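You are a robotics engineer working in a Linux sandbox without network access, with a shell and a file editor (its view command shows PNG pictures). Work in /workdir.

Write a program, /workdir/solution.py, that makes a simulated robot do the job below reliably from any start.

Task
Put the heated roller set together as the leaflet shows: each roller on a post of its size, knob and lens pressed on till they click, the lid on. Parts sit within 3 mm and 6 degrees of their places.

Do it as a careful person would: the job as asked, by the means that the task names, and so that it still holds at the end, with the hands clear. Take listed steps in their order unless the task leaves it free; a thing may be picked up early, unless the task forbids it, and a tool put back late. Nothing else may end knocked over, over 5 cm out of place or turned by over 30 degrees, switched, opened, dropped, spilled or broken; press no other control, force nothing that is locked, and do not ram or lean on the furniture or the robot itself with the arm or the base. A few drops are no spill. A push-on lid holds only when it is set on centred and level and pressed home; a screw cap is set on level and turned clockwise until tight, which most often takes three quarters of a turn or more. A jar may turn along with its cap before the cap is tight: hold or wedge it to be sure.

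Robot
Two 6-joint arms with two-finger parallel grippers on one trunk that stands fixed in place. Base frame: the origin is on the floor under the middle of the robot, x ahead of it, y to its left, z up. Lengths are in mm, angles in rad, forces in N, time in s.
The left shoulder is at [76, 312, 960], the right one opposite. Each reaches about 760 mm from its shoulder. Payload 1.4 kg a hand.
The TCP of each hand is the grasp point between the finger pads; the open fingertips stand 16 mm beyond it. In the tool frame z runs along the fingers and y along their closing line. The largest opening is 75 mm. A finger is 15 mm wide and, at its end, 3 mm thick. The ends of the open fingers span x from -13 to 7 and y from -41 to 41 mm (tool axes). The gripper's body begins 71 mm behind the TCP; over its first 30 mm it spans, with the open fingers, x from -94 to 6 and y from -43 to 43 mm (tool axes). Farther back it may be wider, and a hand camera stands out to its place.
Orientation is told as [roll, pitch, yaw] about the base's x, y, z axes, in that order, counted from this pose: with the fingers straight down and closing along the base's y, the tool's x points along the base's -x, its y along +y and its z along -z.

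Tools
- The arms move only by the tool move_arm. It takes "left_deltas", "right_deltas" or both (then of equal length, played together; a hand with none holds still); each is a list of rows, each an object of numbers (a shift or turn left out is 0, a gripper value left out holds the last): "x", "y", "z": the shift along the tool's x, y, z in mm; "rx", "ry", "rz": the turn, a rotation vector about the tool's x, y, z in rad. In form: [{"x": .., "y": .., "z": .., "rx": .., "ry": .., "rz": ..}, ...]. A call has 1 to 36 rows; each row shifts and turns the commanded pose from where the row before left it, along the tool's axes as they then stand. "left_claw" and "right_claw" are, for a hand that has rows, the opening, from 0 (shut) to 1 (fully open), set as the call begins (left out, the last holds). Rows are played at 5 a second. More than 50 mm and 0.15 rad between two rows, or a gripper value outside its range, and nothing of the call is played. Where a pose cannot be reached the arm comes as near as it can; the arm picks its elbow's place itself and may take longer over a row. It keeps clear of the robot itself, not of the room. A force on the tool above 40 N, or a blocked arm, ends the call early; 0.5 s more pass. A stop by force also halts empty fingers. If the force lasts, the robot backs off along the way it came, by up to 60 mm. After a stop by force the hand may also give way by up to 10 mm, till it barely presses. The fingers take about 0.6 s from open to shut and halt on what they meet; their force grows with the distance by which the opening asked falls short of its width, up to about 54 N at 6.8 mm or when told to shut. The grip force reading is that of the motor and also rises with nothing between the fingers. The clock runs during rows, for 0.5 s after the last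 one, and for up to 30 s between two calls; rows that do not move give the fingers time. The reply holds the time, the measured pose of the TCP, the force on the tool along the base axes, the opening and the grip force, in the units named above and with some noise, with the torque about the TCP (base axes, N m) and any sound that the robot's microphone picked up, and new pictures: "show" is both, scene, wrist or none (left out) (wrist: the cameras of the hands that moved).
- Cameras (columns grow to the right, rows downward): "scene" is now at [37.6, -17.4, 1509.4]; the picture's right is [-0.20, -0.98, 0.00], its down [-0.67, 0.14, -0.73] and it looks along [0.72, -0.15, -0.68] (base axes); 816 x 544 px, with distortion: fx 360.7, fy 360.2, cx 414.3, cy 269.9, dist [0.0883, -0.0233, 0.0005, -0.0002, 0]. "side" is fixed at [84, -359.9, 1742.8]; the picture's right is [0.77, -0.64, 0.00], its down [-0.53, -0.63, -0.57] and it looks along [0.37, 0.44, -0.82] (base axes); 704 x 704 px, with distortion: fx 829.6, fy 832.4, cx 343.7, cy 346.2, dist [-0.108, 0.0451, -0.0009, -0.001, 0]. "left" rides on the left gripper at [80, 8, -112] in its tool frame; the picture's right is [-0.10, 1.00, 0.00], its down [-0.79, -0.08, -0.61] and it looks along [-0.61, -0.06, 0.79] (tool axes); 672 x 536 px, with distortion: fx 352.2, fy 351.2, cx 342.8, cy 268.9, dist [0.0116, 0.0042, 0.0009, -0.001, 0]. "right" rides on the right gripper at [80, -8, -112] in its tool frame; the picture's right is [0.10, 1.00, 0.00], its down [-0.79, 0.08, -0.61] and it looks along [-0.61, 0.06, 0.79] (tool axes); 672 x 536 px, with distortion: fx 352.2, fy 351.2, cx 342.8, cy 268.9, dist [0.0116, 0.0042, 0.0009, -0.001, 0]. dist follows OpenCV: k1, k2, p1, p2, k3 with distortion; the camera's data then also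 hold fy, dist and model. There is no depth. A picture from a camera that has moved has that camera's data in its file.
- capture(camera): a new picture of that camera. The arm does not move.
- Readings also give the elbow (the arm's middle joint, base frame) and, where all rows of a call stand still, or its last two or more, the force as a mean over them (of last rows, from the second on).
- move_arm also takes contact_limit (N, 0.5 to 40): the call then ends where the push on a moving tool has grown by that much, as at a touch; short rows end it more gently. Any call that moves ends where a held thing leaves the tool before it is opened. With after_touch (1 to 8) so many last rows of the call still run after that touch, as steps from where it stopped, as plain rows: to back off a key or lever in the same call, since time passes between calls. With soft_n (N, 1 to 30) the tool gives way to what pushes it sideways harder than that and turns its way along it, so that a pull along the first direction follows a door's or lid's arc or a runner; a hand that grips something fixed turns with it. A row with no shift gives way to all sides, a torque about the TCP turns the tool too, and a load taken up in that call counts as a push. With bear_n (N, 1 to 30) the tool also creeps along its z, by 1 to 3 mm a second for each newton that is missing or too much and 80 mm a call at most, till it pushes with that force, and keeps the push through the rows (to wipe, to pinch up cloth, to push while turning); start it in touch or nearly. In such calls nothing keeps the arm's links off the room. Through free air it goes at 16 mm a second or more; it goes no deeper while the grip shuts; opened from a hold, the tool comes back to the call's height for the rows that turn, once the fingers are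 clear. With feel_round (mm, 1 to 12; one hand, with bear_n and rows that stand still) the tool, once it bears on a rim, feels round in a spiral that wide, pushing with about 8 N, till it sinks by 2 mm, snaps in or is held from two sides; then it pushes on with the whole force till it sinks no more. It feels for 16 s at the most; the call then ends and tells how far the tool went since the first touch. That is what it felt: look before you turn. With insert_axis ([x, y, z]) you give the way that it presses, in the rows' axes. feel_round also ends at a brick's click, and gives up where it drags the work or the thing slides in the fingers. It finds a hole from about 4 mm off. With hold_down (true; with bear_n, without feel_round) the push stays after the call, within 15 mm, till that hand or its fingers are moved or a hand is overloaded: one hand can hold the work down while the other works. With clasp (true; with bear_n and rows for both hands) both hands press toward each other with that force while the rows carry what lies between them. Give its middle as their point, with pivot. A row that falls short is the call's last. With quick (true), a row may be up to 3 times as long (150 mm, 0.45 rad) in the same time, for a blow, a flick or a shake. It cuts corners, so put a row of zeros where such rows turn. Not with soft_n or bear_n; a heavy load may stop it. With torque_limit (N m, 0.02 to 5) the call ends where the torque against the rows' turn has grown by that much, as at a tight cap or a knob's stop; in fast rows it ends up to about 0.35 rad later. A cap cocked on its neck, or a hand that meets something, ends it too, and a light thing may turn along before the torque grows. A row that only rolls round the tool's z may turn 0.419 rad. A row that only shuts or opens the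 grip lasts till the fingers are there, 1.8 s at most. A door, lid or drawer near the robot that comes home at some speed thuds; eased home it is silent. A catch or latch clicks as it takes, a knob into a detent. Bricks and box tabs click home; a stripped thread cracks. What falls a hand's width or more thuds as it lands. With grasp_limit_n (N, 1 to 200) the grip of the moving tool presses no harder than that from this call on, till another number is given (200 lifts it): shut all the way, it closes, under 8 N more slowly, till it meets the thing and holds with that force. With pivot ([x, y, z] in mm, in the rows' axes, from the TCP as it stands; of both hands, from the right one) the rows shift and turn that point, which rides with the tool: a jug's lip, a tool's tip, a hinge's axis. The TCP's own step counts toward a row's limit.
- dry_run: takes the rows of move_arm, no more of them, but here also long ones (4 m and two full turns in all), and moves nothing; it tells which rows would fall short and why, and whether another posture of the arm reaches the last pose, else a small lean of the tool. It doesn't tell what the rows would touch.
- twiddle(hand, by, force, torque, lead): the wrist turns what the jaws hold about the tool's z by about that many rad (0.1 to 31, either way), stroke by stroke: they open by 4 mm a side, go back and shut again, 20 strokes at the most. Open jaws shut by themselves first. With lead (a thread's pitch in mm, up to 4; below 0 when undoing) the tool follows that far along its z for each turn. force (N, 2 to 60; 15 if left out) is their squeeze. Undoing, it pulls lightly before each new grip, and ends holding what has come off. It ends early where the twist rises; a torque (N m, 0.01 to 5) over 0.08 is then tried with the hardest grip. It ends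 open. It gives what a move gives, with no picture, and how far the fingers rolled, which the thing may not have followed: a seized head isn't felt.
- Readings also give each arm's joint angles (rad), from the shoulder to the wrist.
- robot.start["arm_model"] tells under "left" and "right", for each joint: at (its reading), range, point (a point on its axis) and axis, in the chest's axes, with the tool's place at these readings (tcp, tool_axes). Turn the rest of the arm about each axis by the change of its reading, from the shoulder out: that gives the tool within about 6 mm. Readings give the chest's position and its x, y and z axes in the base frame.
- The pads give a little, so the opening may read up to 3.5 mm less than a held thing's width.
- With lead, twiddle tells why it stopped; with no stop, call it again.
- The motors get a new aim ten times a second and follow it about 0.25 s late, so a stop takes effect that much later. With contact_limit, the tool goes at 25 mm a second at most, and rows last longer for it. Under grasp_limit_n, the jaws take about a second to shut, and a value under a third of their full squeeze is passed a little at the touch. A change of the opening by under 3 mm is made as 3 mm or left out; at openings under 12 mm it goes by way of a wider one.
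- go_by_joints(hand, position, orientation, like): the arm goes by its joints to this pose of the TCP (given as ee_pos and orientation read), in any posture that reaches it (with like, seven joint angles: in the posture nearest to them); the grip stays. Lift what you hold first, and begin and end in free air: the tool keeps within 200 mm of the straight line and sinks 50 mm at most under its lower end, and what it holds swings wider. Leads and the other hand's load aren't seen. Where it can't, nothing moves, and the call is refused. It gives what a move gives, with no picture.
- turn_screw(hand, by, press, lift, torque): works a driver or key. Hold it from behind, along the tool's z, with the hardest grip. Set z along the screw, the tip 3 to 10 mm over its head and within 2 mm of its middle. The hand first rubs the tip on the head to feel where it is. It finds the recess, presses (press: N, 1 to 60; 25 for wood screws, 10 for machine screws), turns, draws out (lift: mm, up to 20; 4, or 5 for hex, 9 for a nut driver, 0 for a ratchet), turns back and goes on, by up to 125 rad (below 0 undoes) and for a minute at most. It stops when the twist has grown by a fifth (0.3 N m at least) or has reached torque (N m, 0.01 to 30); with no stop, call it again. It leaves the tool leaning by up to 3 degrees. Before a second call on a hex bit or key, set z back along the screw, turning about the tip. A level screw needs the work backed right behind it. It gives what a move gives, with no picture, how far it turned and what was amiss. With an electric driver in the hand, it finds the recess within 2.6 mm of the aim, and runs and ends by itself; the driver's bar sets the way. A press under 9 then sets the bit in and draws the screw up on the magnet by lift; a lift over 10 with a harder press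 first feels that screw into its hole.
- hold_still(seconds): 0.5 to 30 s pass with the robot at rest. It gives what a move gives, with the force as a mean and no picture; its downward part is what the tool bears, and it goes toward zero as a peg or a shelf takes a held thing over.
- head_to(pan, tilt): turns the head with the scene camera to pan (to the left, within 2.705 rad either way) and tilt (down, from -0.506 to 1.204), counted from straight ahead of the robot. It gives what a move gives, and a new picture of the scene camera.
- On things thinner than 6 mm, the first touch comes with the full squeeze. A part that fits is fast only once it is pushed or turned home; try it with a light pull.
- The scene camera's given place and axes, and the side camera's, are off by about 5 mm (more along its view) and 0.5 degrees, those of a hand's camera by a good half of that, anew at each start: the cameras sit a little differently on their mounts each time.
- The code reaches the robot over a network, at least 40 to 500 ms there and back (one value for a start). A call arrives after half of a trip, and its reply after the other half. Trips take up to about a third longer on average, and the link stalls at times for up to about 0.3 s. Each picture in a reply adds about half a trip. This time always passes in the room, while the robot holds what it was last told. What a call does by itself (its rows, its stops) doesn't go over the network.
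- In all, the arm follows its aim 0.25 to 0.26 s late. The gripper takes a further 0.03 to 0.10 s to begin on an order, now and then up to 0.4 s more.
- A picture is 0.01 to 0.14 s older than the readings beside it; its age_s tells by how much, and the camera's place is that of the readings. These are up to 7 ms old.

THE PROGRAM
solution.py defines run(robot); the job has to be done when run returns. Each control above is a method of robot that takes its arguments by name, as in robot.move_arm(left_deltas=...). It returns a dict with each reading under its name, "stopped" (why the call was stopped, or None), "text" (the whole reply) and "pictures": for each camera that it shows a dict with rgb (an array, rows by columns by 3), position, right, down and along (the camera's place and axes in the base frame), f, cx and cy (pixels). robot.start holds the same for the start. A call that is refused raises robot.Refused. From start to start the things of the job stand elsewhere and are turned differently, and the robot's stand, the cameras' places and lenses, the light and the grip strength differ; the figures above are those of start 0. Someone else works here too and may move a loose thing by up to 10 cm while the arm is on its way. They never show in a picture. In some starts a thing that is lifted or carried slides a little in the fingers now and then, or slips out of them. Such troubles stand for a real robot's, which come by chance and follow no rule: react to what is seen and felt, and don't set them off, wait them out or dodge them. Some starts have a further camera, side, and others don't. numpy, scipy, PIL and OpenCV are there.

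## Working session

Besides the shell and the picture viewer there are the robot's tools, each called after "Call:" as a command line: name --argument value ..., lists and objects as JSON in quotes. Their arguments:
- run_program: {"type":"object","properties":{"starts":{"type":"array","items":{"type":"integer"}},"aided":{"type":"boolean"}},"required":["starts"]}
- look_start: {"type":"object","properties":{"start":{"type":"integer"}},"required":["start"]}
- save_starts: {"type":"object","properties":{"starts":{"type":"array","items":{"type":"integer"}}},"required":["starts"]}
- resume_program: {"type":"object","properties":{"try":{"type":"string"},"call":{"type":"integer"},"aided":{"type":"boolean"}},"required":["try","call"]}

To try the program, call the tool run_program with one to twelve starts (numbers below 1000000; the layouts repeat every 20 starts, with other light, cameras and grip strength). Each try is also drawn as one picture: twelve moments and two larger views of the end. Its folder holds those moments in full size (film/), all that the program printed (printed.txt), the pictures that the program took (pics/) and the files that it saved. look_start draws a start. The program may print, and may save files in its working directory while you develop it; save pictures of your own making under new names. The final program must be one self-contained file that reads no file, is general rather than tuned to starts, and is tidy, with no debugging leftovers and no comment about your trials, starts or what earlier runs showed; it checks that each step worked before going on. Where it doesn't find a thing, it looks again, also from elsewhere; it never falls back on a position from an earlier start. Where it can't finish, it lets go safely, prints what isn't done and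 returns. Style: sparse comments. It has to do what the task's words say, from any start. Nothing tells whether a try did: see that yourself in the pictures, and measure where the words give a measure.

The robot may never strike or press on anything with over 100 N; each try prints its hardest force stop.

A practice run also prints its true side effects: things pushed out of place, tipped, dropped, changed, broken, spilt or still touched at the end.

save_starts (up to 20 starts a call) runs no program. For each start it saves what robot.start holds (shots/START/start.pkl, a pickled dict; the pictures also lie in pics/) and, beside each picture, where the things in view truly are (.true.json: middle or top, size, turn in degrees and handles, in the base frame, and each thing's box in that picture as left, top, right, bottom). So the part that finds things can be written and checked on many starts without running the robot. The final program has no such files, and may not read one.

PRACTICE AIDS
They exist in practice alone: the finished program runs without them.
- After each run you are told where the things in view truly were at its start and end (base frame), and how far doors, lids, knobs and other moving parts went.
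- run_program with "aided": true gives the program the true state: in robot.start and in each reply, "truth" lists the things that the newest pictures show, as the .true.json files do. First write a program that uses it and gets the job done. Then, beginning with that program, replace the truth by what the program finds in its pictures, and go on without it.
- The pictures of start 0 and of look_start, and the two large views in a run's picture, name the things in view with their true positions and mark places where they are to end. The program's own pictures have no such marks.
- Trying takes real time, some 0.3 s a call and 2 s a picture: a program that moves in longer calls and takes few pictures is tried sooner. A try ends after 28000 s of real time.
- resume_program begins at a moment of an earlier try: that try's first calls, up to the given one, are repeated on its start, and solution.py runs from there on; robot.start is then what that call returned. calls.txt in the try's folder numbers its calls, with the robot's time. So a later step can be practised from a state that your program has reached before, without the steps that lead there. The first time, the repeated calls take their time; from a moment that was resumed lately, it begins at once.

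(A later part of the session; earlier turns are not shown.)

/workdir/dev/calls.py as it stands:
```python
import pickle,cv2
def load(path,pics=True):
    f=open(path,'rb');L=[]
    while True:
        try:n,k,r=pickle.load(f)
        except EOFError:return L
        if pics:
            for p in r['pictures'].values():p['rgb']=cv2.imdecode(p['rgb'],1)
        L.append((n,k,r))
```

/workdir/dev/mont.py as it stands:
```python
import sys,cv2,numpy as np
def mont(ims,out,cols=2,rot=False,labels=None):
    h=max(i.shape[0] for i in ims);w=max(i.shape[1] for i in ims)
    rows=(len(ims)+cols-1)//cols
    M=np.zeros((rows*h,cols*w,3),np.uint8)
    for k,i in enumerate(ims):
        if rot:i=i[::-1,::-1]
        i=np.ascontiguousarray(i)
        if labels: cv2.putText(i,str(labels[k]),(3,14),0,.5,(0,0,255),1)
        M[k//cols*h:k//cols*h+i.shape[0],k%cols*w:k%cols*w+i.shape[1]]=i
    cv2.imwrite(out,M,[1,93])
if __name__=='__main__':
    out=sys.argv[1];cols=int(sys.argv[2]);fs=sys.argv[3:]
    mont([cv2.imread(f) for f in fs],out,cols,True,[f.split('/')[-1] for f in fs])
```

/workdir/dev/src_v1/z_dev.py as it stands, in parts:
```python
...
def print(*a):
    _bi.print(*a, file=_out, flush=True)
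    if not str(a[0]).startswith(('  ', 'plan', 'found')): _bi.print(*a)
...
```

Call:
run_program --starts '[1,6,9,14]' --aided true

```text
start 1: the program ran to its end; ended at 988 s after 363 calls; force stops 1, the hardest at 40 N; side effects: none; picture: runs/031_start1/film.png
truly, at the start (base frame, mm): large roller middle [503.0, 257.0, 779.0], turned 180.0 degrees; large roller middle [503.0, 187.0, 779.0], turned 180.0 degrees; medium roller middle [503.0, 119.0, 779.0], turned 180.0 degrees; medium roller middle [503.0, 55.0, 779.0], turned 180.0 degrees; small roller middle [503.0, -45.0, 779.0], turned 180.0 degrees; small roller middle [503.0, -103.0, 779.0], turned 180.0 degrees; pin cup middle [503.0, -197.0, 774.0], turned 180.0 degrees; roller lid middle [661.0, -110.0, 793.0], turned -90.0 degrees; heat knob middle [553.0, -140.0, 757.0], turned 180.0 degrees; lamp lens middle [563.0, -200.0, 758.0], turned 180.0 degrees; green work board middle [575.0, 25.0, 744.0], turned -90.0 degrees; roller heater middle [638.0, 160.0, 791.0], turned -90.0 degrees
truly, at the end (base frame, mm): large roller middle [685.0, 228.0, 815.0], turned -178.0 degrees; large roller middle [625.0, 228.0, 815.0], turned -173.0 degrees; medium roller middle [685.0, 178.0, 815.0], turned -157.0 degrees; medium roller middle [625.0, 178.0, 815.0], turned -153.0 degrees; small roller middle [685.0, 134.0, 815.0], turned 104.0 degrees; small roller middle [625.0, 134.0, 815.0], turned -143.0 degrees; pin cup middle [655.0, 90.0, 810.0], turned -107.0 degrees; roller lid middle [662.0, -110.0, 793.0], turned -90.0 degrees; heat knob middle [574.0, 100.0, 793.0], turned -160.0 degrees; lamp lens middle [562.0, -165.0, 755.0], turned -65.0 degrees
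DROP large roller 27 132 17
Trying again: the large roller has slipped out.
DROP medium roller 23 160 18
Trying again: the medium roller has slipped out.
Trying again: the small roller has slipped out.
DROP pin cup 46 263 22
Trying again: the pin cup has slipped out.
DROP lens 67 36 20
Trying again: the lens has slipped out.
Trying again: the right arm was held up.
Trying again: no hand can take the lens to its place.
Trying again: no hand can take the lens to its place.
Trying again: the lens is not where it was.
Trying again: the right arm was held up.
GAVE UP no hand can take the lens to its place
Trying again: the left arm was held up.
Trying again: no hand can take the lid to its place.
Trying again: no hand can take the lid to its place.
Trying again: no hand can take the lid to its place.
Trying again: no hand can take the lid to its place.
Trying again: no hand can take the lid to its place.
Trying again: no hand can take the lid to its place.
GAVE UP no hand can take the lid to its place
Not done: lens, lid.
calls 363 clock 987.9 real 1002 cpu 285

start 6: the program ran to its end; ended at 1128 s after 432 calls; force stops 0; side effects: none; picture: runs/031_start6/film.png
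truly, at the start (base frame, mm): large roller middle [503.0, 257.0, 779.0], turned 180.0 degrees; large roller middle [503.0, 187.0, 779.0], turned 180.0 degrees; medium roller middle [503.0, 119.0, 779.0], turned 180.0 degrees; medium roller middle [503.0, 55.0, 779.0], turned 180.0 degrees; small roller middle [503.0, -45.0, 779.0], turned 180.0 degrees; small roller middle [503.0, -103.0, 779.0], turned 180.0 degrees; pin cup middle [503.0, -197.0, 774.0], turned 180.0 degrees; roller lid middle [661.0, -110.0, 793.0], turned -90.0 degrees; heat knob middle [553.0, -140.0, 757.0], turned 180.0 degrees; lamp lens middle [563.0, -200.0, 758.0], turned 180.0 degrees; hair towel middle [576.0, 576.0, 763.0], its own corners [[556.0, 567.0, 745.0], [682.0, 479.0, 748.0], [667.0, 660.0, 745.0], [465.0, 712.0, 745.0]], 33% lying open
truly, at the end (base frame, mm): large roller middle [684.0, 228.0, 815.0], turned 179.0 degrees; large roller middle [625.0, 228.0, 815.0], turned -162.0 degrees; medium roller middle [686.0, 178.0, 815.0], turned -159.0 degrees; medium roller middle [625.0, 178.0, 815.0], turned -153.0 degrees; small roller middle [685.0, 134.0, 815.0], turned -147.0 degrees; small roller middle [625.0, 133.0, 815.0], turned 3.0 degrees; pin cup middle [655.0, 90.0, 810.0], turned -109.0 degrees; roller lid middle [654.0, 160.0, 829.0], turned -90.0 degrees; heat knob middle [574.0, 100.0, 793.0], turned -160.0 degrees; lamp lens middle [574.0, 235.0, 794.0], turned 108.0 degrees; hair towel middle [576.0, 576.0, 763.0], its own corners [[556.0, 567.0, 745.0], [682.0, 479.0, 748.0], [667.0, 660.0, 745.0], [465.0, 712.0, 745.0]], 33% lying open
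DROP large roller 20 158 33
Trying again: the large roller has slipped out.
DROP medium roller 51 350 12
Trying again: the medium roller has slipped out.
DROP small roller 25 247 28
Trying again: the small roller has slipped out.
DROP pin cup 43 301 30
Trying again: the pin cup has slipped out.
DROP lens 66 327 14
Trying again: the lens has slipped out.
Trying again: the lens has not clicked.
The roller set is put together.
calls 432 clock 1127.8 real 1118 cpu 192

start 9: the program ran to its end; ended at 1345 s after 520 calls; force stops 0; side effects: none; picture: runs/031_start9/film.png
truly, at the start (base frame, mm): large roller middle [503.0, 257.0, 779.0], turned 180.0 degrees; large roller middle [503.0, 187.0, 779.0], turned 180.0 degrees; medium roller middle [503.0, 119.0, 779.0], turned 180.0 degrees; medium roller middle [503.0, 55.0, 779.0], turned 180.0 degrees; small roller middle [503.0, -45.0, 779.0], turned 180.0 degrees; small roller middle [503.0, -103.0, 779.0], turned 180.0 degrees; pin cup middle [503.0, -197.0, 774.0], turned 180.0 degrees; roller lid middle [661.0, -110.0, 793.0], turned -90.0 degrees; heat knob middle [553.0, -140.0, 757.0], turned 180.0 degrees; lamp lens middle [563.0, -200.0, 758.0], turned 180.0 degrees; green work board middle [575.0, 25.0, 744.0], turned -90.0 degrees; roller heater middle [638.0, 160.0, 791.0], turned -90.0 degrees
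truly, at the end (base frame, mm): large roller middle [685.0, 227.0, 815.0], turned 179.0 degrees; large roller middle [626.0, 228.0, 815.0], turned 118.0 degrees; medium roller middle [686.0, 178.0, 815.0], turned -159.0 degrees; medium roller middle [626.0, 178.0, 815.0], turned -161.0 degrees; small roller middle [685.0, 133.0, 815.0], turned -147.0 degrees; small roller middle [625.0, 134.0, 815.0], turned -145.0 degrees; pin cup middle [655.0, 90.0, 810.0], turned -118.0 degrees; roller lid middle [654.0, 160.0, 829.0], turned -90.0 degrees; heat knob middle [574.0, 100.0, 793.0], turned -159.0 degrees; lamp lens middle [578.0, 234.0, 795.0], turned -120.0 degrees; hair towel middle [576.0, 576.0, 763.0], its own corners [[556.0, 567.0, 745.0], [682.0, 479.0, 748.0], [667.0, 660.0, 745.0], [465.0, 712.0, 745.0]], 33% lying open
DROP large roller 55 338 32
Trying again: the large roller has slipped out.
DROP medium roller 49 63 31
Trying again: the medium roller has slipped out.
DROP small roller 48 76 22
Trying again: the small roller has slipped out.
DROP pin cup 31 169 22
Trying again: the pin cup has slipped out.
DROP lens 47 336 27
Trying again: the lens has slipped out.
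Trying again: the lens is not in the grip.
Trying again: the lens is not in the grip.
Trying again: the lens is not in the grip.
Trying again: the lens is not in the grip.
Trying again: the lens is not in the grip.
GAVE UP the lens is not in the grip
Not done: lens.
calls 520 clock 1345.1 real 1510 cpu 366

start 14: the program ran to its end; ended at 1136 s after 465 calls; force stops 0; side effects: none; picture: runs/031_start14/film.png
truly, at the start (base frame, mm): large roller middle [503.0, 257.0, 779.0], turned 180.0 degrees; large roller middle [503.0, 187.0, 779.0], turned 180.0 degrees; medium roller middle [503.0, 119.0, 779.0], turned 180.0 degrees; medium roller middle [503.0, 55.0, 779.0], turned 180.0 degrees; small roller middle [503.0, -45.0, 779.0], turned 180.0 degrees; small roller middle [503.0, -103.0, 779.0], turned 180.0 degrees; pin cup middle [503.0, -197.0, 774.0], turned 180.0 degrees; roller lid middle [661.0, -110.0, 793.0], turned -90.0 degrees; heat knob middle [553.0, -140.0, 757.0], turned 180.0 degrees; lamp lens middle [563.0, -200.0, 758.0], turned 180.0 degrees; hair towel middle [576.0, 576.0, 763.0], its own corners [[556.0, 567.0, 745.0], [682.0, 479.0, 748.0], [667.0, 660.0, 745.0], [465.0, 712.0, 745.0]], 33% lying open
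truly, at the end (base frame, mm): large roller middle [684.0, 228.0, 815.0], turned -179.0 degrees; large roller middle [625.0, 227.0, 815.0], turned -179.0 degrees; medium roller middle [685.0, 178.0, 815.0], turned -158.0 degrees; medium roller middle [625.0, 178.0, 815.0], turned -152.0 degrees; small roller middle [685.0, 134.0, 815.0], turned -148.0 degrees; small roller middle [625.0, 133.0, 815.0], turned -143.0 degrees; pin cup middle [656.0, 90.0, 810.0], turned 9.0 degrees; roller lid middle [655.0, 159.0, 829.0], turned -90.0 degrees; heat knob middle [574.0, 100.0, 793.0], turned -159.0 degrees; lamp lens middle [574.0, 235.0, 794.0], turned -15.0 degrees; hair towel middle [576.0, 576.0, 763.0], its own corners [[556.0, 567.0, 745.0], [682.0, 479.0, 748.0], [667.0, 660.0, 745.0], [465.0, 712.0, 745.0]], 33% lying open
DROP large roller 44 305 34
Trying again: the large roller has slipped out.
DROP medium roller 36 88 22
Trying again: the medium roller has slipped out.
DROP small roller 43 301 30
Trying again: the small roller has slipped out.
DROP pin cup 60 101 10
Trying again: the pin cup has slipped out.
DROP lens 68 143 26
Trying again: the lens has slipped out.
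Trying again: the lid is not where it was.
The roller set is put together.
calls 465 clock 1135.9 real 1168 cpu 206
```

```bash
cd /workdir; awk '/^DROP lens/,/^GAVE UP/' runs/031_start1/log.txt | cut -c1-175 | awk '/try lens/{c++; if(c%4!=1) next} {print}' | head -70; grep -n -A3 "plan lid" runs/031_start1/log.txt | cut -c1-175 | head; grep -c high runs/031_*/log.txt
```

```text
DROP lens 67 36 20
  landed [([562.0, -165.0, 755.0], 92, -65.0)]
Trying again: the lens has slipped out.
   #255 STOPPED stopped in row 7 (right hand): the arm was blocked; the commanded pose is now the measured one
Trying again: the right arm was held up.
     took turn_camera 157 208
    look #257 r [-10.7  12.1   3.2  -1.4  -4.7  -2.9] [12.7  1.1  1.3] lar:1/0.0 lar:1/1.0 med:13/1.0 sma:14/0.9 kno:33/1.0 lid:60/1.0
      try lens [ 577.6 -148.7  750.7] False 23.0 0.87
     took turn_camera 102 276
    look #259 r [-26.9  -0.2  -3.1   0.8  -6.7  -3.8] [ 0.9 -2.  -3.8] len:23/0.3 kno:33/1.0 lid:164/0.9
    look #261 r [-11.5  21.2  -6.3  -4.5  -5.9  -2.3] [-1.6  2.3 -6. ] sma:8/1.0 pin:21/1.0 len:24/0.4 kno:36/1.0 lid:171/0.9
    look #263 r [-24.7  13.3  -6.5  -1.7  -7.4  -2.4] [-3.4  2.  -7.8] lar:2/1.0 med:16/1.0 med:12/0.2 sma:3/1.0 sma:27/0.9 pin:12/0.8 len:22/0.6 kno:32/1.0 lid:153/1.0
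plan lens right 8.4 [40.  77.8 41.7] (array([507.1,  72.6, 749.5]), -4)
     notice lens [0. 0. 0.]
    look #265 r [-25.4 -10.    1.1   3.2  -4.1  -6. ] [ 3.4  3.  -5.2] lar:4/0.8 med:3/1.0 med:2/1.0 sma:10/0.8 sma:24/0.8 pin:19/0.8 len:36/0.2 kno:39/0.8 lid:276/0.7
    postures -2 -2 -1 37
Trying again: no hand can take the lens to its place.
    look #269 l [-3.3 16.9 -4.2 -1.5 -1.8 -0.8] [-0.2 -0.4 -1.9] hea:24/1.0 lar:39/0.8 lar:69/0.9 med:61/0.8 med:41/0.9 sma:19/0.9 lid:97/1.0
Trying again: no hand can take the lens to its place.
    look #271 l [-3.2 16.7 -3.5 -1.6 -1.7 -0.8] [ 0.1 -0.5 -1.2] hea:24/1.0 lar:35/0.9 lar:68/0.9 med:60/0.9 med:41/1.0 sma:41/1.0 sma:19/0.9 lid:107/1.0
    look #274 r [-21.4  13.6  -4.7  -1.5  -7.2  -2.8] [-1.1  1.1 -6.5] hea:19/0.8 lar:14/0.9 med:14/0.9 sma:11/1.0 kno:35/0.9 lid:67/1.0
      try lens [ 572.2 -152.3  756.7] 29 23.0 0.96
    look #276 r [-26.5   1.9  -3.3   1.5  -7.   -3.5] [ 0.1  1.  -5.2] len:24/1.0 kno:35/1.0 lid:118/1.0
plan rescue right 19.4 [ 577.6 -142.2  767.3    1.4    2.3   -0.4]
     took turn_camera 96 386
    look #279 r [  4.3  30.5 -31.  -10.3  -0.8   1.3] [ -6.    7.8 -20.4] len:18/0.9 kno:51/1.0 lid:243/1.0
    postures 16 4 5 16
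    look #281 r [  1.6  28.3 -27.1  -9.5  -1.2   1.9] [ -4.8   6.5 -16.3] len:17/0.0 kno:77/0.1 lid:108/0.0
Trying again: the lens is not where it was.
   #283 STOPPED stopped in row 22 (right hand): the arm was blocked; the commanded pose is now the measured one
Trying again: the right arm was held up.
    look #285 r [-13.8  12.5  -5.   -1.1  -6.2  -1.7] [ 6.2  2.6 -6.7] lar:2/0.5 med:10/1.0 sma:20/0.9 pin:1/1.0 kno:38/0.9 lid:206/0.9
      try lens [ 576.6 -150.7  751.8] False 26.0 0.85
    look #287 r [-24.9   2.5  -5.7   1.9  -7.2  -3.3] [-2.6  1.5 -8.7] len:24/0.7 kno:34/0.9 lid:203/0.9
plan lens right 8.8 [48.  77.7 41.7] (array([507.1,  72.6, 751.7]), -4)
     notice lens [0. 0. 0.]
    look #289 r [-23.7  -7.    1.4   2.7  -3.5  -6.5] [-0.3  4.9 -6.9] lar:6/0.3 lar:16/0.8 med:14/0.9 med:4/0.0 sma:3/0.3 sma:29/0.8 pin:11/0.9 len:40/0.1 kno:39/0.9 lid:230/
    postures -4 -3 -3 30
GAVE UP no hand can take the lens to its place
runs/031_start1/log.txt:0
runs/031_start14/log.txt:0
runs/031_start6/log.txt:0
runs/031_start9/log.txt:0
```

```bash
cd /workdir; awk '/^DROP lens/,/^GAVE UP/' runs/031_start9/log.txt | sed -E 's/(lar|med|sma|pin):[0-9]+\/[0-9.]+ ?//g' | cut -c1-165 | grep -v "try lens" | head -60
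```

```text
DROP lens 47 336 27
  landed [([563.0, -196.0, 758.0], 0, -179.0)]
Trying again: the lens has slipped out.
    look #297 r [-1.9  6.8 -3.7  0.4 -0.5  0.6] [0.1 0.7 0. ] kno:35/1.0 lid:100/1.0
    look #299 r [-5.6  6.8 -4.2  0.3 -0.1  0.4] [-1.8  1.1 -0.9] len:24/0.9 kno:33/1.0 lid:98/1.0
plan lens right 7.0 [20.  14.1 35. ] (array([510.8,  -6.8, 751.2]), -11)
    look #301 r [-2.6  7.7 -2.8  0.1 -0.5  0.5] [-0.   0.4  0.9] len:38/0.9 kno:53/0.9 lid:96/0.9
    postures 27 26 20 27
    look #303 r [-3.  10.4 -2.3 -0.  -0.5  0.2] [-0.4  3.2  1.4] len:42/0.7 kno:57/0.9 lid:91/0.9
    align [1.  1.2 0.7] None
    grasp miss [-0.7  0.6  0. ]
    opening 12.3
    look #306 r [-3.6 10.8 -3.   0.1 -0.7  0.2] [-0.9  3.5  0.8] len:21/0.5 kno:61/1.0 lid:92/0.8
    look #308 r [-1.4  6.4 -4.2  0.2 -0.6  0.4] [ 0.6 -0.7 -0.2] len:21/0.6 kno:23/1.0 lid:90/0.9 | err [ 0.4 -1.3  1.7] tilt 1/0.2
    down [-0.1 -2.6  1.1] [0.2 0.2] [0.4 0.2 4.6]
    look #314 r [-0.4  6.3 -2.8  0.3 -0.4  0.3] [ 1.5 -0.8  1.3] len:39/0.8 kno:30/0.8 lid:91/0.9
plan lens left 4.5 [ 24.  -34.8  -5.7] False
    look #317 l [ 5.3  7.4 -6.1 -3.9  0.6 -1. ] [ 0.4  0.5 -1.9] len:39/0.9 kno:21/1.0 lid:76/0.9
    postures 33 33 18 33
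    look #319 l [ 5.6  5.3 -6.2 -3.8  0.7 -0.8] [ 0.7 -1.6 -2.2] len:41/0.9 kno:6/1.0 lid:65/1.0
    align [-3.   0.2 -1.5] None
    grasp miss [-0.1  1.1 -0.5]
    opening 12.6
    look #324 l [ 7.   4.8 -4.2 -3.7  0.7 -0.7] [ 2.2 -2.3 -0.1] len:19/0.6 kno:18/1.0 lid:51/0.9
    look #326 l [ 5.9  5.3 -6.1 -3.3  0.5 -1.2] [ 0.7 -2.1 -2. ] hea:40/1.0 len:16/0.5 lid:27/0.8 | err [ 2.3 -1.  -1.5] tilt 0/0.5
    look #329 l [ 5.5  6.7 -6.6 -3.3  0.5 -1.5] [ 0.2 -0.6 -2.3] hea:31/1.0 len:16/0.9 lid:26/0.7 | err [ 2.2 -0.8 -1.8] tilt 1/0.2
    align [ 0.2  1.3 -0.2] None
    look #332 l [ 6.9  7.3 -5.3 -3.5  0.7 -1.5] [ 1.5 -0.1 -0.9] hea:26/1.0 len:16/0.9 lid:27/0.9 | err [ 2.4 -0.2 -1.4] tilt 1/0.1
    align [-0.7  0.8 -2.8] None
    look #335 l [ 7.   6.9 -4.8 -3.5  0.7 -1.5] [ 1.7 -0.6 -0.4] hea:29/1.0 len:16/0.7 lid:27/0.8 | err [ 2.8  0.  -2. ] tilt 1/0.1
    align [-0.2  0.  -1.4] None
    dipped [ 3.2 -0.5 -4.2]
    down [-1.8  0.5  2. ] [0.3 0.1] [1.6 0.2 7.2]
    look #343 l [ 6.9  6.7 -4.8 -3.5  0.8 -1.5] [ 1.4 -0.8 -0.5] hea:28/0.9 len:26/0.7 lid:39/0.8
    seated? [-0.7 -0.4  3.8] [ 0.6 -0. ] 49.6 (np.int64(26), np.float64(0.7307692307692307))
    seated? [ 4.2 -1.2 -0.1] [0. 0.] -0.9 (np.int64(19), np.float64(0.7894736842105263))
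    seated? [ 4.2 -1.2 -0.1] [0. 0.] -0.9 (np.int64(19), np.float64(0.7894736842105263))
plan lens left 4.5 [20.  -5.7 -5.6] False
    look #345 l [ 6.1  6.  -6.3 -3.5  0.6 -1.4] [ 0.7 -1.4 -1.8] hea:29/0.9 len:22/1.0 lid:38/0.9
    postures 17 16 7 29
    seated? [-2.3  1.   6.8] [ 55.  -14.8] -15.1 (np.int64(22), np.float64(1.0))
    seated? [-2.3  1.   6.8] [ 55.  -14.8] -15.1 (np.int64(22), np.float64(1.0))
plan lens left 19.7 [ 120.   -14.2 -102.4] (array([482.9, 212.7, 758.1]), -102)
    look #347 l [ 6.4  3.8 -6.5 -3.2  1.  -1.4] [ 0.1 -2.5 -2.1] hea:31/0.9 len:29/0.7 lid:73/0.8
    postures 20 15 12 22
    look #349 l [ 6.5  3.6 -6.3 -3.1  1.  -1.4] [ 0.3 -2.7 -1.9] hea:34/0.9 len:29/0.4 lid:59/0.8
    align [-0.3 -0.9  1.9] -0.6
    grasp miss [-1.3 -0.1  0.5]
    opening 20.2
Trying again: the lens is not in the grip.
    look #356 l [ 6.6  8.4 -5.4 -3.2  0.4 -1.3] [ 0.5  0.5 -1.4] hea:18/0.6 len:20/0.9 lid:108/0.9
    look #358 l [ 6.4  8.6 -5.5 -3.3  0.3 -1.3] [ 0.4  0.5 -1.5] hea:23/0.4 lid:103/1.0
    look #360 l [ 0.6 10.9 -4.9 -3.4 -1.5 -1.1] [-0.7  0.6 -1.8] hea:18/0.7 len:15/0.2 lid:43/0.9
    look #362 l [ 8.4  2.3 -6.7 -2.2  1.8 -1.2] [-0.7 -1.4 -2.5] hea:17/0.6 len:14/1.0 kno:22/1.0 lid:15/0.9
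    seated? [ 4.4 -1.2 -0.1] [0. 0.] -0.7 (np.int64(14), np.float64(1.0))
    seated? [ 4.4 -1.2 -0.1] [0. 0.] -0.7 (np.int64(14), np.float64(1.0))
plan lens left 4.5 [20.  -5.7 -5.6] False
    look #364 l [ 5.9  7.9 -5.9 -3.3  0.5 -1.3] [ 0.4  0.3 -1.8] hea:29/0.9 len:22/1.0 lid:30/0.7
    postures 19 18 10 30
    seated? [-2.   0.9  6.8] [ 54.8 -15.6] -15.9 (np.int64(22), np.float64(1.0))
```

```bash
cd /workdir; python3 dev/mont.py v/a.jpg 2 runs/031_start1/o279.jpg runs/031_start1/o281.jpg; python3 -c "
import cv2;a=cv2.imread('v/a.jpg');cv2.imwrite('v/a.jpg',cv2.resize(a,None,fx=.7,fy=.7,interpolation=cv2.INTER_AREA))"; awk '/^GAVE UP no hand can take the lens/,0' runs/031_start1/log.txt | cut -c1-190 | grep -vE "align|press -|try " | tail -32 | head -22;  cd dev; python3 - <<'E'
from calls import *
L=load('/workdir/runs/031_start1/calls.pkl',False)
for n in range(276,285):
    r=L[n][2];print(n,[(t['name'][-4:],t['centre']) for t in r.get('truth',[]) if t['name'][-3:] in('ens','lid')],r['right_ee_pos'],r['right_orientation'],r['right_joint angles'],r['right_force'])
E
```

```text
    seated? [-0.2  0.2  1.6] [-1.3  0.1] 19.5 (np.int64(65), np.float64(0.8615384615384616))
    seated? [-0.2  0.2  1.6] [-1.3  0.1] 19.5 (np.int64(65), np.float64(0.8615384615384616))
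plan press left 28.0 -18.987097846989663
    look #323 l [-4.1 17.3 -4.6 -2.3 -1.8  0.1] [-0.5 -1.8 -0.8] lar:13/0.9 lar:34/0.4 med:102/0.8 med:27/1.0 sma:8/0.8 sma:93/0.9 pin:20/0.8 len:6/0.8 kno:64/1.0 lid:205/0.9
    look #325 l [-2.9 19.1 -3.5 -2.2 -1.6 -0.3] [0.4 0.1 0.2] lar:13/0.9 lar:36/0.4 med:73/0.7 med:22/1.0 sma:20/0.9 sma:70/0.8 pin:16/0.9 len:7/0.9 kno:59/1.0 lid:170/0.9
    press 5 [ 0.2 -0.   5.4] False [ 0.6  2.9 -0.5]
   #329 heard snap
    press 17 [-0.2 -0.2 17.8] True [-1.4  4.  -4.7]
    look #332 l [-2.9 16.7 -3.6 -2.1 -1.5 -0.1] [ 0.3 -2.2  0.1] hea:5/0.2 lar:22/0.8 lar:42/0.4 med:94/0.8 med:24/0.8 sma:25/0.8 sma:86/0.9 pin:20/0.9 len:14/1.0 kno:49/1.0 lid:216/0.9
    seated? [-0.5  0.2  1.4] [-2.1  1.1] 18.7 (np.int64(49), np.float64(1.0))
    seated? [-0.5  0.2  1.4] [-2.1  1.1] 18.7 (np.int64(49), np.float64(1.0))
Trying again: no hand can take the lid to its place.
    look #334 l [-3.3 13.2 -3.8 -1.6 -1.9 -0.3] [ 0.1 -2.9 -0.4] hea:21/1.0 lar:19/0.7 lar:55/0.9 med:53/0.9 med:39/0.9 sma:42/0.9 sma:51/0.9 pin:19/0.8 len:18/0.8 kno:18/1.0 lid:136/1.0
Trying again: no hand can take the lid to its place.
    look #336 l [-3.  13.  -4.8 -1.5 -1.9 -0.3] [ 0.  -3.1 -1.5] hea:21/1.0 lar:15/0.6 lar:53/0.9 med:54/0.9 med:39/0.9 sma:44/0.9 sma:51/0.9 pin:18/0.8 len:18/0.9 kno:17/1.0 lid:126/1.0
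    look #339 r [-19.2  16.8  -6.7  -1.8  -7.3  -2.5] [ 0.   2.  -7.5] hea:6/1.0 lar:2/0.5 lar:16/1.0 med:17/0.9 med:8/0.8 sma:10/0.8 sma:51/0.8 pin:23/0.9 len:14/0.9 kno:18/1.0
    look #342 l [-3.4 19.4 -3.4 -2.6 -1.7 -0.4] [-0.4  0.6  0.6] sma:26/0.9 sma:39/0.8 pin:31/0.9 len:18/0.9 kno:23/0.9 lid:197/1.0
Trying again: no hand can take the lid to its place.
    look #344 l [-3.4 14.2 -4.5 -1.9 -1.8 -0.4] [-0.2 -2.1 -0.7] hea:21/1.0 lar:16/0.8 lar:55/0.9 med:54/0.9 med:39/0.9 sma:44/0.9 sma:51/0.9 pin:18/0.8 len:18/0.9 kno:18/1.0 lid:131/1.0
Trying again: no hand can take the lid to its place.
    look #346 l [-3.1 15.1 -4.5 -1.7 -1.8 -0.7] [-0.2 -1.2 -0.8] hea:21/1.0 lar:14/0.6 lar:55/0.9 med:54/0.9 med:40/0.9 sma:44/0.9 sma:51/0.9 pin:18/0.8 len:18/0.9 kno:18/1.0 lid:128/1.0
    look #349 r [-19.3  16.5  -6.5  -1.5  -7.2  -2.8] [-0.3  1.2 -7.6] hea:13/0.8 lar:1/1.0 lar:16/0.9 med:17/0.9 med:9/0.9 sma:6/0.8 sma:50/0.8 pin:20/0.9 len:27/1.0 kno:19/1.0
276 [(' lid', [662.0, -110.0, 793.0]), ('lens', [562.0, -165.0, 755.0])] [504.3, -226.2, 869.3] [-0.017, -0.159, 0.697] [0.188, 0.768, 0.0, 1.187, 1.038, 1.508, -0.503] [-4.3, -1.0, -0.5]
277 [(' lid', [662.0, -110.0, 793.0]), ('lens', [562.0, -165.0, 755.0])] [258.7, -360.9, 1005.5] [0.023, -0.054, -0.058] [-0.278, -0.122, 0.0, 1.831, 1.384, 1.536, -0.222] [1.1, 1.1, -0.3]
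278 [(' lid', [662.0, -110.0, 793.0]), ('lens', [562.0, -165.0, 755.0])] [563.3, -119.9, 786.7] [0.03, -0.384, -1.114] [0.382, 1.253, 0.0, 0.602, 1.223, 1.95, 1.478] [3.7, 2.2, 3.1]
279 [(' lid', [662.0, -110.0, 793.0]), ('lens', [562.0, -165.0, 755.0])] [577.4, -113.9, 800.5] [0.107, -0.389, -1.147] [0.384, 1.23, 0.0, 0.599, 1.182, 1.953, 1.484] [3.6, 0.6, 1.2]
280 [(' lid', [662.0, -110.0, 793.0]), ('lens', [562.0, -165.0, 755.0])] [540.0, -180.0, 753.6] [-0.238, -0.49, -1.028] [0.335, 1.478, 0.0, 0.307, 1.511, 2.091, 1.464] [2.1, 0.5, -1.9]
281 [(' lid', [662.0, -110.0, 793.0]), ('lens', [562.0, -165.0, 755.0])] [547.3, -177.8, 761.6] [-0.201, -0.498, -1.045] [0.335, 1.457, 0.0, 0.316, 1.491, 2.091, 1.464] [1.3, 1.7, -1.1]
282 [(' lid', [662.0, -110.0, 793.0]), ('lens', [562.0, -165.0, 755.0])] [554.0, -176.9, 817.4] [-0.133, -0.513, -1.077] [0.333, 1.342, 0.0, 0.323, 1.538, 2.096, 1.463] [0.1, 1.4, -1.8]
283 [(' lid', [662.0, -110.0, 793.0]), ('lens', [562.0, -165.0, 755.0])] [501.1, -204.3, 854.7] [-0.178, -0.271, 0.337] [0.279, 0.675, 0.0, 1.419, 0.768, 1.733, -0.058] [-2.2, -1.1, -0.4]
284 [(' lid', [662.0, -110.0, 793.0]), ('lens', [562.0, -165.0, 755.0])] [512.4, -199.6, 868.2] [-0.178, -0.303, 0.341] [0.281, 0.679, 0.0, 1.363, 0.787, 1.731, -0.058] [-1.9, -1.2, -0.2]
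```

```bash
cd /workdir && ls && ls dev && wc -l src/*.py && cat dev/final.sh dev/mk.sh && md5sum dev/final_v1.py solution.py
```

```text
__pycache__
dev
pics
runs
shots
solution.py
src
start0
v
__pycache__
ba.pkl
ba.py
ba2.pkl
ba2.py
bends.py
c1.py
c2.py
c3.py
cal.pkl
cal.py
calls.py
cam.py
col.py
crop.py
drop.py
e1.py
e2.py
ed.py
eng.py
err.py
final.sh
final_v1.py
fing.py
fl.py
fl2.py
fl3.py
fl4.py
h.py
idf.py
j2.py
joff.py
kin.py
leads.py
ly.py
m.py
margins.py
mk.sh
mont.py
moved.py
mv.py
o1.py
odd.py
off.py
p1.py
p2.py
p3.py
p4.py
p5.py
p6.py
p7.py
pa.py
pr.py
pr2.py
q.py
q2.py
q3.py
q4.py
rect.py
replay.py
res.py
seq.py
sfm.py
sl3.py
sl4.py
sl5.py
sl6.py
slid.py
slide.py
slides.py
slides2.py
sol012.py
sol013.py
sol014.py
src013
src014
src022
src_old
src_v1
sv.py
t1.py
t2.py
t3.py
t4.py
tracks.pkl
views.pkl
z.py
  107 src/a_base.py
  155 src/b_arm.py
  138 src/c_shapes.py
  176 src/d_view.py
  156 src/e_world.py
  315 src/f_bench.py
  250 src/g_moves.py
  355 src/h_job.py
   54 src/z_dev.py
 1706 total
#!/bin/sh
cd /workdir
python3 - <<'P'
import glob,re
t='\n\n\n'.join(''.join(l for l in open(f) if not l.rstrip().endswith('#dev')).strip('\n') for f in sorted(glob.glob('src/[a-y]_*.py')))+'\n'
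assert '\n\n\n\n' not in t
open('solution.py','w').write(t)
for i,l in enumerate(t.split('\n'),1):
    if len(l)>120 or l!=l.rstrip(): print(i,len(l),l)
P
python3 -m py_compile solution.py; wc solution.py; md5sum solution.py
#!/bin/sh
cd /workdir; cat src/[a-y]_*.py $1 src/z_dev.py > solution.py; python3 -m py_compile solution.py
8495c42f5575f5dff87419d930946642  dev/final_v1.py
70f974ee29da42090726efb0fce9dcb2  solution.py
```

```bash
cd /workdir && cat src/h_job.py
```

```text
class Job(Planner):
    def survey(self):
        """Finds the heater and the parts, and lets each hand see how it truly lies."""
        for count, (hand, T) in enumerate(self.lookouts(), 1):
            view = self.visit(hand, T)
            if self.heater.known or self.find_heater(view):
                for part in self.parts:
                    part.known or self.find(part, view)
                if count >= 2 and all(part.known for part in self.parts):
                    break
        if not self.heater.known:
            raise Trouble('the heater was not found')
        self.footprints = np.vstack([place(thing.pose, thing.solids[0].corners) for thing in self.obstacles()])[:, :2]
        print('found', [(part.name[:3], part.at.round().tolist()) for part in self.parts if part.known], self.heater.at)  #dev

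    def search(self, part):
        """Looks for a part from one place after another, till a second view bears out the first."""
        foot = vec(*part.at[:2], self.table.at[2] + DECK * (part.parent is self.heater))
        for hand, T in self.lookouts(part, foot):
            view = self.visit(hand, T)
            if self.sees(part, .5):
                break
            if not part.known or part in self.world.missing():
                part.known = False
                self.find(part, view, fallen=True)
        if not part.known:
            raise Trouble(f'the {part.name} was not found')

    def confirm(self, part, view, planned):
        """Makes sure that a part still stands where the plan has it."""
        if not self.sees(part):
            part.known = False
            self.find(part, view)
        if not part.known or apart(part.pose, planned)[0] > 15:
            raise Trouble(f'the {part.name} is not where it was')

    def pick(self, hand, part, hold, span, opening):
        """Takes a part where it is span wide; hold gives the tool's pose from the part's. Leaves it if it lies
        otherwise than planned."""
        planned = part.pose
        goal = lambda z=0: shifted(hold(part.pose), UP * z)
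        twist = None if part.spins(planned) else lambda: half_turn(heading(goal()) - heading(hand.tool.pose))
        over = place(planned, part.skin)[:, 2].max() + 24 - goal()[2, 3]
        self.park(self.other(hand))
        high = next((z for z in (22, 40, 60) if self.gaps(hand, goal(over + z), opening, part).min() > 9), 80)
        for z in sorted({high, 22}, reverse=True):  # close to other things, the first look is from above them
            self.travel(hand, goal(over + z), **hand.claw(opening))
            view = self.look(hand)
        print('    high', high) if high > 22 else 0  #dev
        if part.clicks and self.failures and self.mistaken(part, view):
            return
        self.confirm(part, view, planned)
        if self.gaps(hand, goal(), opening, part).min() < -2:
            raise Trouble(f'something is in the way of the {part.name}')
        hand.move(hand.aim(goal(over)), step=10)
        self.confirm(part, self.look(hand), planned)
        self.align(hand, hand, hand.tool, lambda: goal(over)[:3, 3], min((opening - span) / 2.5 + .1, 6), twist)
        hand.move(hand.aim(goal()), step=8)
        self.close_in(hand, hand.tool, lambda: goal()[:3, 3], min(.8 + part.height / 40, 2), twist)
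        print('    grasp miss', hand.tool.at - goal()[:3, 3])  #dev
        if norm(hand.tool.at - goal()[:3, 3]) > 7:
            raise Trouble(f'the fingers do not get round the {part.name}')
        hand.grip(0)
        hand.span, self.taken = span, (part.pose, heading(hand.tool.pose))
        print('    opening', hand.opening)  #dev
        if not hand.grips():
            hand.grip(opening)
            raise Trouble(f'the {part.name} is not in the grip')
        self.world.loosen(part, spread((1.2, 1.2, .3), 1))
        self.look(hand)
        self.world.attach(part, hand.tool)
        self.world.loosen(part, spread(.3, .5))
        hand.load = part

    def carry_pose(self, hand, T, azimuth):
        """The tool's pose at which its load is at T."""
        part = hand.load
        R = T[:3, :3] @ part.T[:3, :3].T
        spin = azimuth - heading(R)
        if not lies(T):
            R = turn(UP * (spin if part.round else spin - half_turn(spin))) @ R
        return pose(T[:3, 3] - R @ part.T[:3, 3], R)

    def touch_down(self, hand, T, azimuth):
        """Tells whether the load has come to rest at T."""
        hand.move(hand.aim(self.carry_pose(hand, shifted(T, -4 * UP), azimuth)), step=6, learn=False)
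        hand.push(-5 * UP)
        off = hand.load.at - T[:3, 3]
        print('    down', off, hand.load.pose[:2, 2] * 57, hand.force)  #dev
        return norm(off[:2]) < 5.5 and off[2] < 3.3

    def threaded(self, hand, T, azimuth):
        """Lets a roller down a little way first, so that it bears only lightly if it has missed its post."""
        hand.move(hand.aim(self.carry_pose(hand, shifted(T, UP * (POST - 15)), azimuth)), step=6, learn=False)
        off = hand.load.at - T[:3, 3]
        print('    threaded', off)  #dev
        return norm(off[:2]) < 6 and off[2] < POST - 6

    def line_up(self, hand, eye, T, azimuth):
        """Brings the load to T, just over an edge, and dips it past that edge."""
        part = hand.load
        for z in (6, 0) if part.at[2] > T()[2, 3] + 10 else (0,):
            hand.move(hand.aim(self.carry_pose(hand, shifted(T(), UP * z), azimuth)), step=8)
        self.close_in(hand, part, lambda: T()[:3, 3], 2.5, self.twist(part))
        self.look(eye)
        count, share = self.world.tally(self.assembly())
        if count >= 14 and share < .25:
            raise Trouble('the heater is not where it was')
        self.align(hand, eye, part, lambda: T()[:3, 3], part.play, self.twist(part))
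        hand.nudge(part.at, T()[:3, 3] - UP * 8 - part.at)
        aside = (T()[:3, 3] - part.at) * (1, 1, 0)
        print('    dipped', part.at - T()[:3, 3])  #dev
        if norm(aside) > 1.3 * part.play:
            hand.nudge(part.at, aside)

    def insert(self, hand, eye, azimuth):
        """Lowers the load into its seat; anew and a little nearer or farther if it comes to rest on an edge."""
        part, stops = hand.load, hand.load.stops
        for ahead in (0, 0, 1.5, -1.5, 3, -3):
            at = lambda z: shifted(self.seat(part), turn(UP * azimuth) @ (ahead, 0, z))
            for z in stops:
                self.line_up(hand, eye, lambda: at(z), azimuth)
            stops = stops[-1:]
            if stops[0] < POST or self.threaded(hand, at(0), azimuth):
                down = self.touch_down(hand, self.seat(part), azimuth)
                if down if part.round else self.centre(hand, eye):
                    return
            hand.relax()
            self.rise(hand, max(at(stops[0])[2, 3] - part.at[2], 0))
            self.world.loosen(part, spread(.7, 1.5))
        raise Trouble(f'the {part.name} does not go in')

    def twist(self, part):
        return None if part.round else lambda: half_turn(heading(self.heater.pose) - heading(part.pose))

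    def centre(self, hand, eye):
        """The rim leaves the lid some room, so it is lifted a little, lined up and set down again. If it seems
        to lie below the deck, it is seen too far off, and its seat is taken to lie as far off."""
        lid = hand.load
        corners = lid.solids[0].corners[lid.solids[0].corners[:, 2] < .1]
        for within in (1.3, 1.3, 1.7, 2):
            self.look(eye)
            print('    corners', place(inv(self.seat(lid)) @ lid.pose, corners)[:, 2].max())  #dev
            if place(inv(self.seat(lid)) @ lid.pose, corners)[:, 2].max() > RIM - 1.5:
                break
            foot, camera = place(inv(self.heater.pose), vec(lid.at, eye.camera.at))
            lid.seat = LID_SEAT + (foot - camera) * np.clip(foot[2] - DECK - .3, -2.5, 0) / (foot - camera)[2]
            if self.seated(lid, within):
                return True
            hand.relax()
            self.align(hand, eye, lid, lambda: place(self.seat(lid), UP * 3), 1, self.twist(lid))
            hand.nudge(lid.at, place(self.seat(lid), -3 * UP) - lid.at)
        return False

    def watch(self, eye, point):
        """The lid blinds the hand that holds it, so the other one looks on."""
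        for aside in (10, 0, -10):
            T = self.vantage(eye, point + UP * 45, 400, 32 * DEG, aside * DEG * -eye.outward, 12 * DEG)
            if T is not None:
                return self.travel(eye, T, **eye.claw(75))
        raise Trouble('the heater cannot be watched')

    def open_up(self, hand, part):
        """Takes the push off, and opens the fingers as far as there is room."""
        hand.relax()
        hand.load = None
        openings = np.minimum(hand.span + vec(22, 17, 12, 7), 75)
        hand.grip(next((o for o in openings if self.gaps(hand, hand.tool.pose, o, part).min() > 2), openings[-1]))

    def press(self, part):
        """Presses a part home with the shut fingertips. They come down on a slant, so that the part tips
        towards the robot if at all, and rock it upright till it clicks."""
        ways = [(cost + 3 * lean, lean, azimuth, hand) for hand in self.hands
                for lean, (cost, azimuth) in zip(LEANS, self.holds(hand, part, shifted(part.pose, UP * 10), 0))]
        cost, lean, azimuth, hand = min(ways, key=lambda way: way[0])
        if cost == np.inf:
            raise Trouble(f'no hand can press the {part.name}')
        self.way = hand, lean
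        print('plan press', hand.side, lean / DEG, azimuth / DEG)  #dev
        R, ahead = tool_axes(lean, azimuth), turn(UP * azimuth)
        slant = ahead @ (.3, 0, 1)
        goal = lambda z: pose(part.at + UP * part.height + slant * z - R @ (5, 0, 16), R)
        self.park(self.other(hand))
        self.travel(hand, goal(25), **hand.claw(0))
        self.look(hand)
        hand.move(hand.aim(goal(8)), step=8)
        self.close_in(hand, hand.tool, lambda: goal(8)[:3, 3], 2.5)
        self.look(hand)
        self.align(hand, hand, hand.tool, lambda: goal(8)[:3, 3], 1.2)
        for z in (0, -3):
            hand.nudge(hand.tool.at, slant * min(goal(z)[2, 3] - hand.tool.at[2], 0))
        for force in ((0, 0, -5), (-1, 0, -17), (2, 0, -20), (4, 0, -20), (1, 3, -22), (1, -3, -22), (0, 0, -26)):
            if not hand.snapped:
                hand.push(ahead @ force)
                print('    press', -force[2], hand.force, hand.snapped, hand.tool.at - goal(0)[:3, 3])  #dev
        hand.relax()
        self.rise(hand, 35)
        self.world.loosen(part, spread(1, 2))
        self.check(hand, part)
        if not hand.snapped:
            raise Trouble(f'the {part.name} has not clicked')

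    def seated(self, part, within=2.4):
        """The seats of the round parts leave them no room to lie aside, so only the lid has to be centred.
        The knob and the lens are too small to be measured closely; their click tells the rest."""
        T = inv(self.seat(part)) @ part.pose
        off = T[:3, 3]
        print('    seated?', off, T[:2, 2] * 57, round(half_turn(heading(T)) / DEG, 1), self.world.seen.get(part))  #dev
        centred = norm(off[:2]) < 4 if part.round else norm(off[:2]) < within and abs(half_turn(heading(T))) < 3 * DEG
        high, tilt = (3.6, 8) if part.clicks else (2.7, 5)
        return centred and abs(off[2]) < high and T[2, 2] > np.cos(tilt * DEG)

    def pass_on(self, hand, part, spot, azimuth):
        """Puts the load down on the table."""
        world, spot = self.world, inv(self.table.pose) @ spot
        self.park(self.other(hand))
        self.travel(hand, self.carry_pose(hand, shifted(self.table.pose @ spot, UP * 18), azimuth))
        self.look(hand)
        self.touch_down(hand, self.table.pose @ spot, azimuth)
        self.open_up(hand, part)
        world.attach(part, self.table)
        world.loosen(part, spread(1, 3))
        if not stance(spot):
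            flat = upright(part.T[:3, 3] * (1, 1, 0), heading(part.T))
            world.tell(part, self.table, flat, spread((99, 99, .3), (.1, .1, 99)))
        self.rise(hand, 40)
        self.look(hand)

    def fit_in(self, hand, part, azimuth):
        world, eye = self.world, hand
        seat = self.seat(part)
        self.travel(hand, self.carry_pose(hand, shifted(seat, UP * (part.stops[0] + 16)), azimuth))
        if not part.round:
            eye = self.other(hand)
            self.watch(eye, seat[:3, 3])
        self.look(eye)
        self.insert(hand, eye, azimuth)
        self.open_up(hand, part)
        world.attach(part, self.heater)
        world.loosen(part, spread(1.5, 2))
        world.loosen(self.heater, spread((.7, .7, 0), UP * .3))
        part.offered = True
        self.rise(hand, 40)
        self.check(eye, part)

    def check(self, eye, part):
        """A part that isn't seen in its seat has to be looked for."""
        view = self.look(eye)
        if not (self.sees(part, .5) and self.seated(part)):
            part.known = False
            self.find(part, view)

    def in_place(self, part):
        return part.known and part.parent is self.heater and self.seated(part)

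    def advance(self, part):
        """One step towards having the part in its place."""
        if not part.known:
            return self.search(part)
        if self.in_place(part):
            return self.press(part)
        leg = self.plan(part)
        if leg is None:
            return self.rescue(part)
        lean, here, there, hand, spot = leg
        self.way = hand, lean
        if stance(part.pose) == 2:  # its axes are turned to suit the way it will be laid down
            spin = pose(R=turn(UP * (heading(part.pose) - here - np.pi)))
            self.world.put(part, part.parent, part.T @ spin, part.doubt(part.T))
        self.pick(hand, part, lambda T: self.hold(part, T, lean, here), part.width, part.wide)
        if hand.load and spot is None:
            self.fit_in(hand, part, there)
        elif hand.load:
            self.pass_on(hand, part, spot, there)

    def rescue(self, part):
        hand, G, span = self.tight_hold(part)
        print('plan rescue', hand.side, span, numbers(part.pose @ G))  #dev
        self.pick(hand, part, lambda T: T @ G, span, span + 9)
        if hand.load:
            self.put_aside(hand)

    def put_aside(self, hand):
        """Puts the load on a free place, standing if the grip allows; else back where it was taken."""
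        part = hand.load
        for places, room in ((self.spots(part, hand), 9), (self.spots(part, hand, room=12), 3),
                             (self.beds(part, hand), 3), (self.beds(part, hand, hand), 3)):
            for T in places:
                goal = self.carry_pose(hand, T, heading(T))
                gaps = self.gaps(hand, goal, min(hand.span + 12, 75))
                if gaps[0] > -2 and gaps[1:].min() > room and hand.bend(hand.aim(goal)):
                    return self.pass_on(hand, part, T, heading(T))
        self.pass_on(hand, part, *self.taken)

    def free_hands(self):
        """Puts down what a hand still holds, and lifts the hands clear."""
        for hand in self.hands:
            if hand.load:
                self.put_aside(hand)
            elif self.table.at[2] and self.gaps(hand, hand.tool.pose, hand.opening).min() < 15:
                self.rise(hand, 45)

    def recover(self, part):
        """Clears the hands and looks at the heater. Every other time the part is looked for afresh."""
        self.failures.append(self.way)
        self.free_hands()
        if part.known:
            self.visit(*next(self.lookouts(part, self.seat(part)[:3, 3])))
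            part.known = len(self.failures) % 2 == 1 and part not in self.world.missing()

    def finish(self, part):
        self.failures, self.way = [], (None, 0)
        self.left.snapped = self.right.snapped = False
        for _ in range(16):
            try:
                self.advance(part)
            except Trouble as trouble:
                if len(self.failures) > 5:
                    raise
                print(f'Trying again: {trouble}.')
                self.recover(part)
            if self.in_place(part) and (not part.clicks or self.left.snapped or self.right.snapped):
                doubt = spread((.6 * part.play, .6 * part.play, .4), (.5, .5, 99))
                self.world.tell(part, self.heater, upright(part.seat, heading(part.T)), doubt)
                part.done = True
                return
        raise Trouble(f'the {part.name} could not be put in its place')

    def crowding(self, part):
        others = [thing for thing in self.obstacles(part) if thing.parent is self.table]
        return sum(1 / norm(part.at - thing.at) for thing in others) if part.known else np.inf

    def assemble(self):
        """Of two rollers of a size, the one with more room round it goes first."""
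        self.survey()
        for name, seat in [(part.name, part.seat) for part in self.parts]:
            part = min((part for part in self.parts if part.name == name and not part.done), key=self.crowding)
            part.seat = seat
            self.finish(part)


def run(robot):
    job = Job(robot)
    try:
        job.assemble()
    except Exception as trouble:  # whatever it was, the hands still have to let go
        print(f'Stopped: {trouble}.')
    try:
        job.free_hands()
        for hand in job.hands:
            job.park(hand)
    except (Trouble, robot.Refused) as trouble:
        print(f'The hands could not be cleared: {trouble}.')
    left = [part.name for part in job.parts if not part.done]
    print('Not done: ' + ', '.join(left) + '.' if left else 'The roller set is put together.')
```

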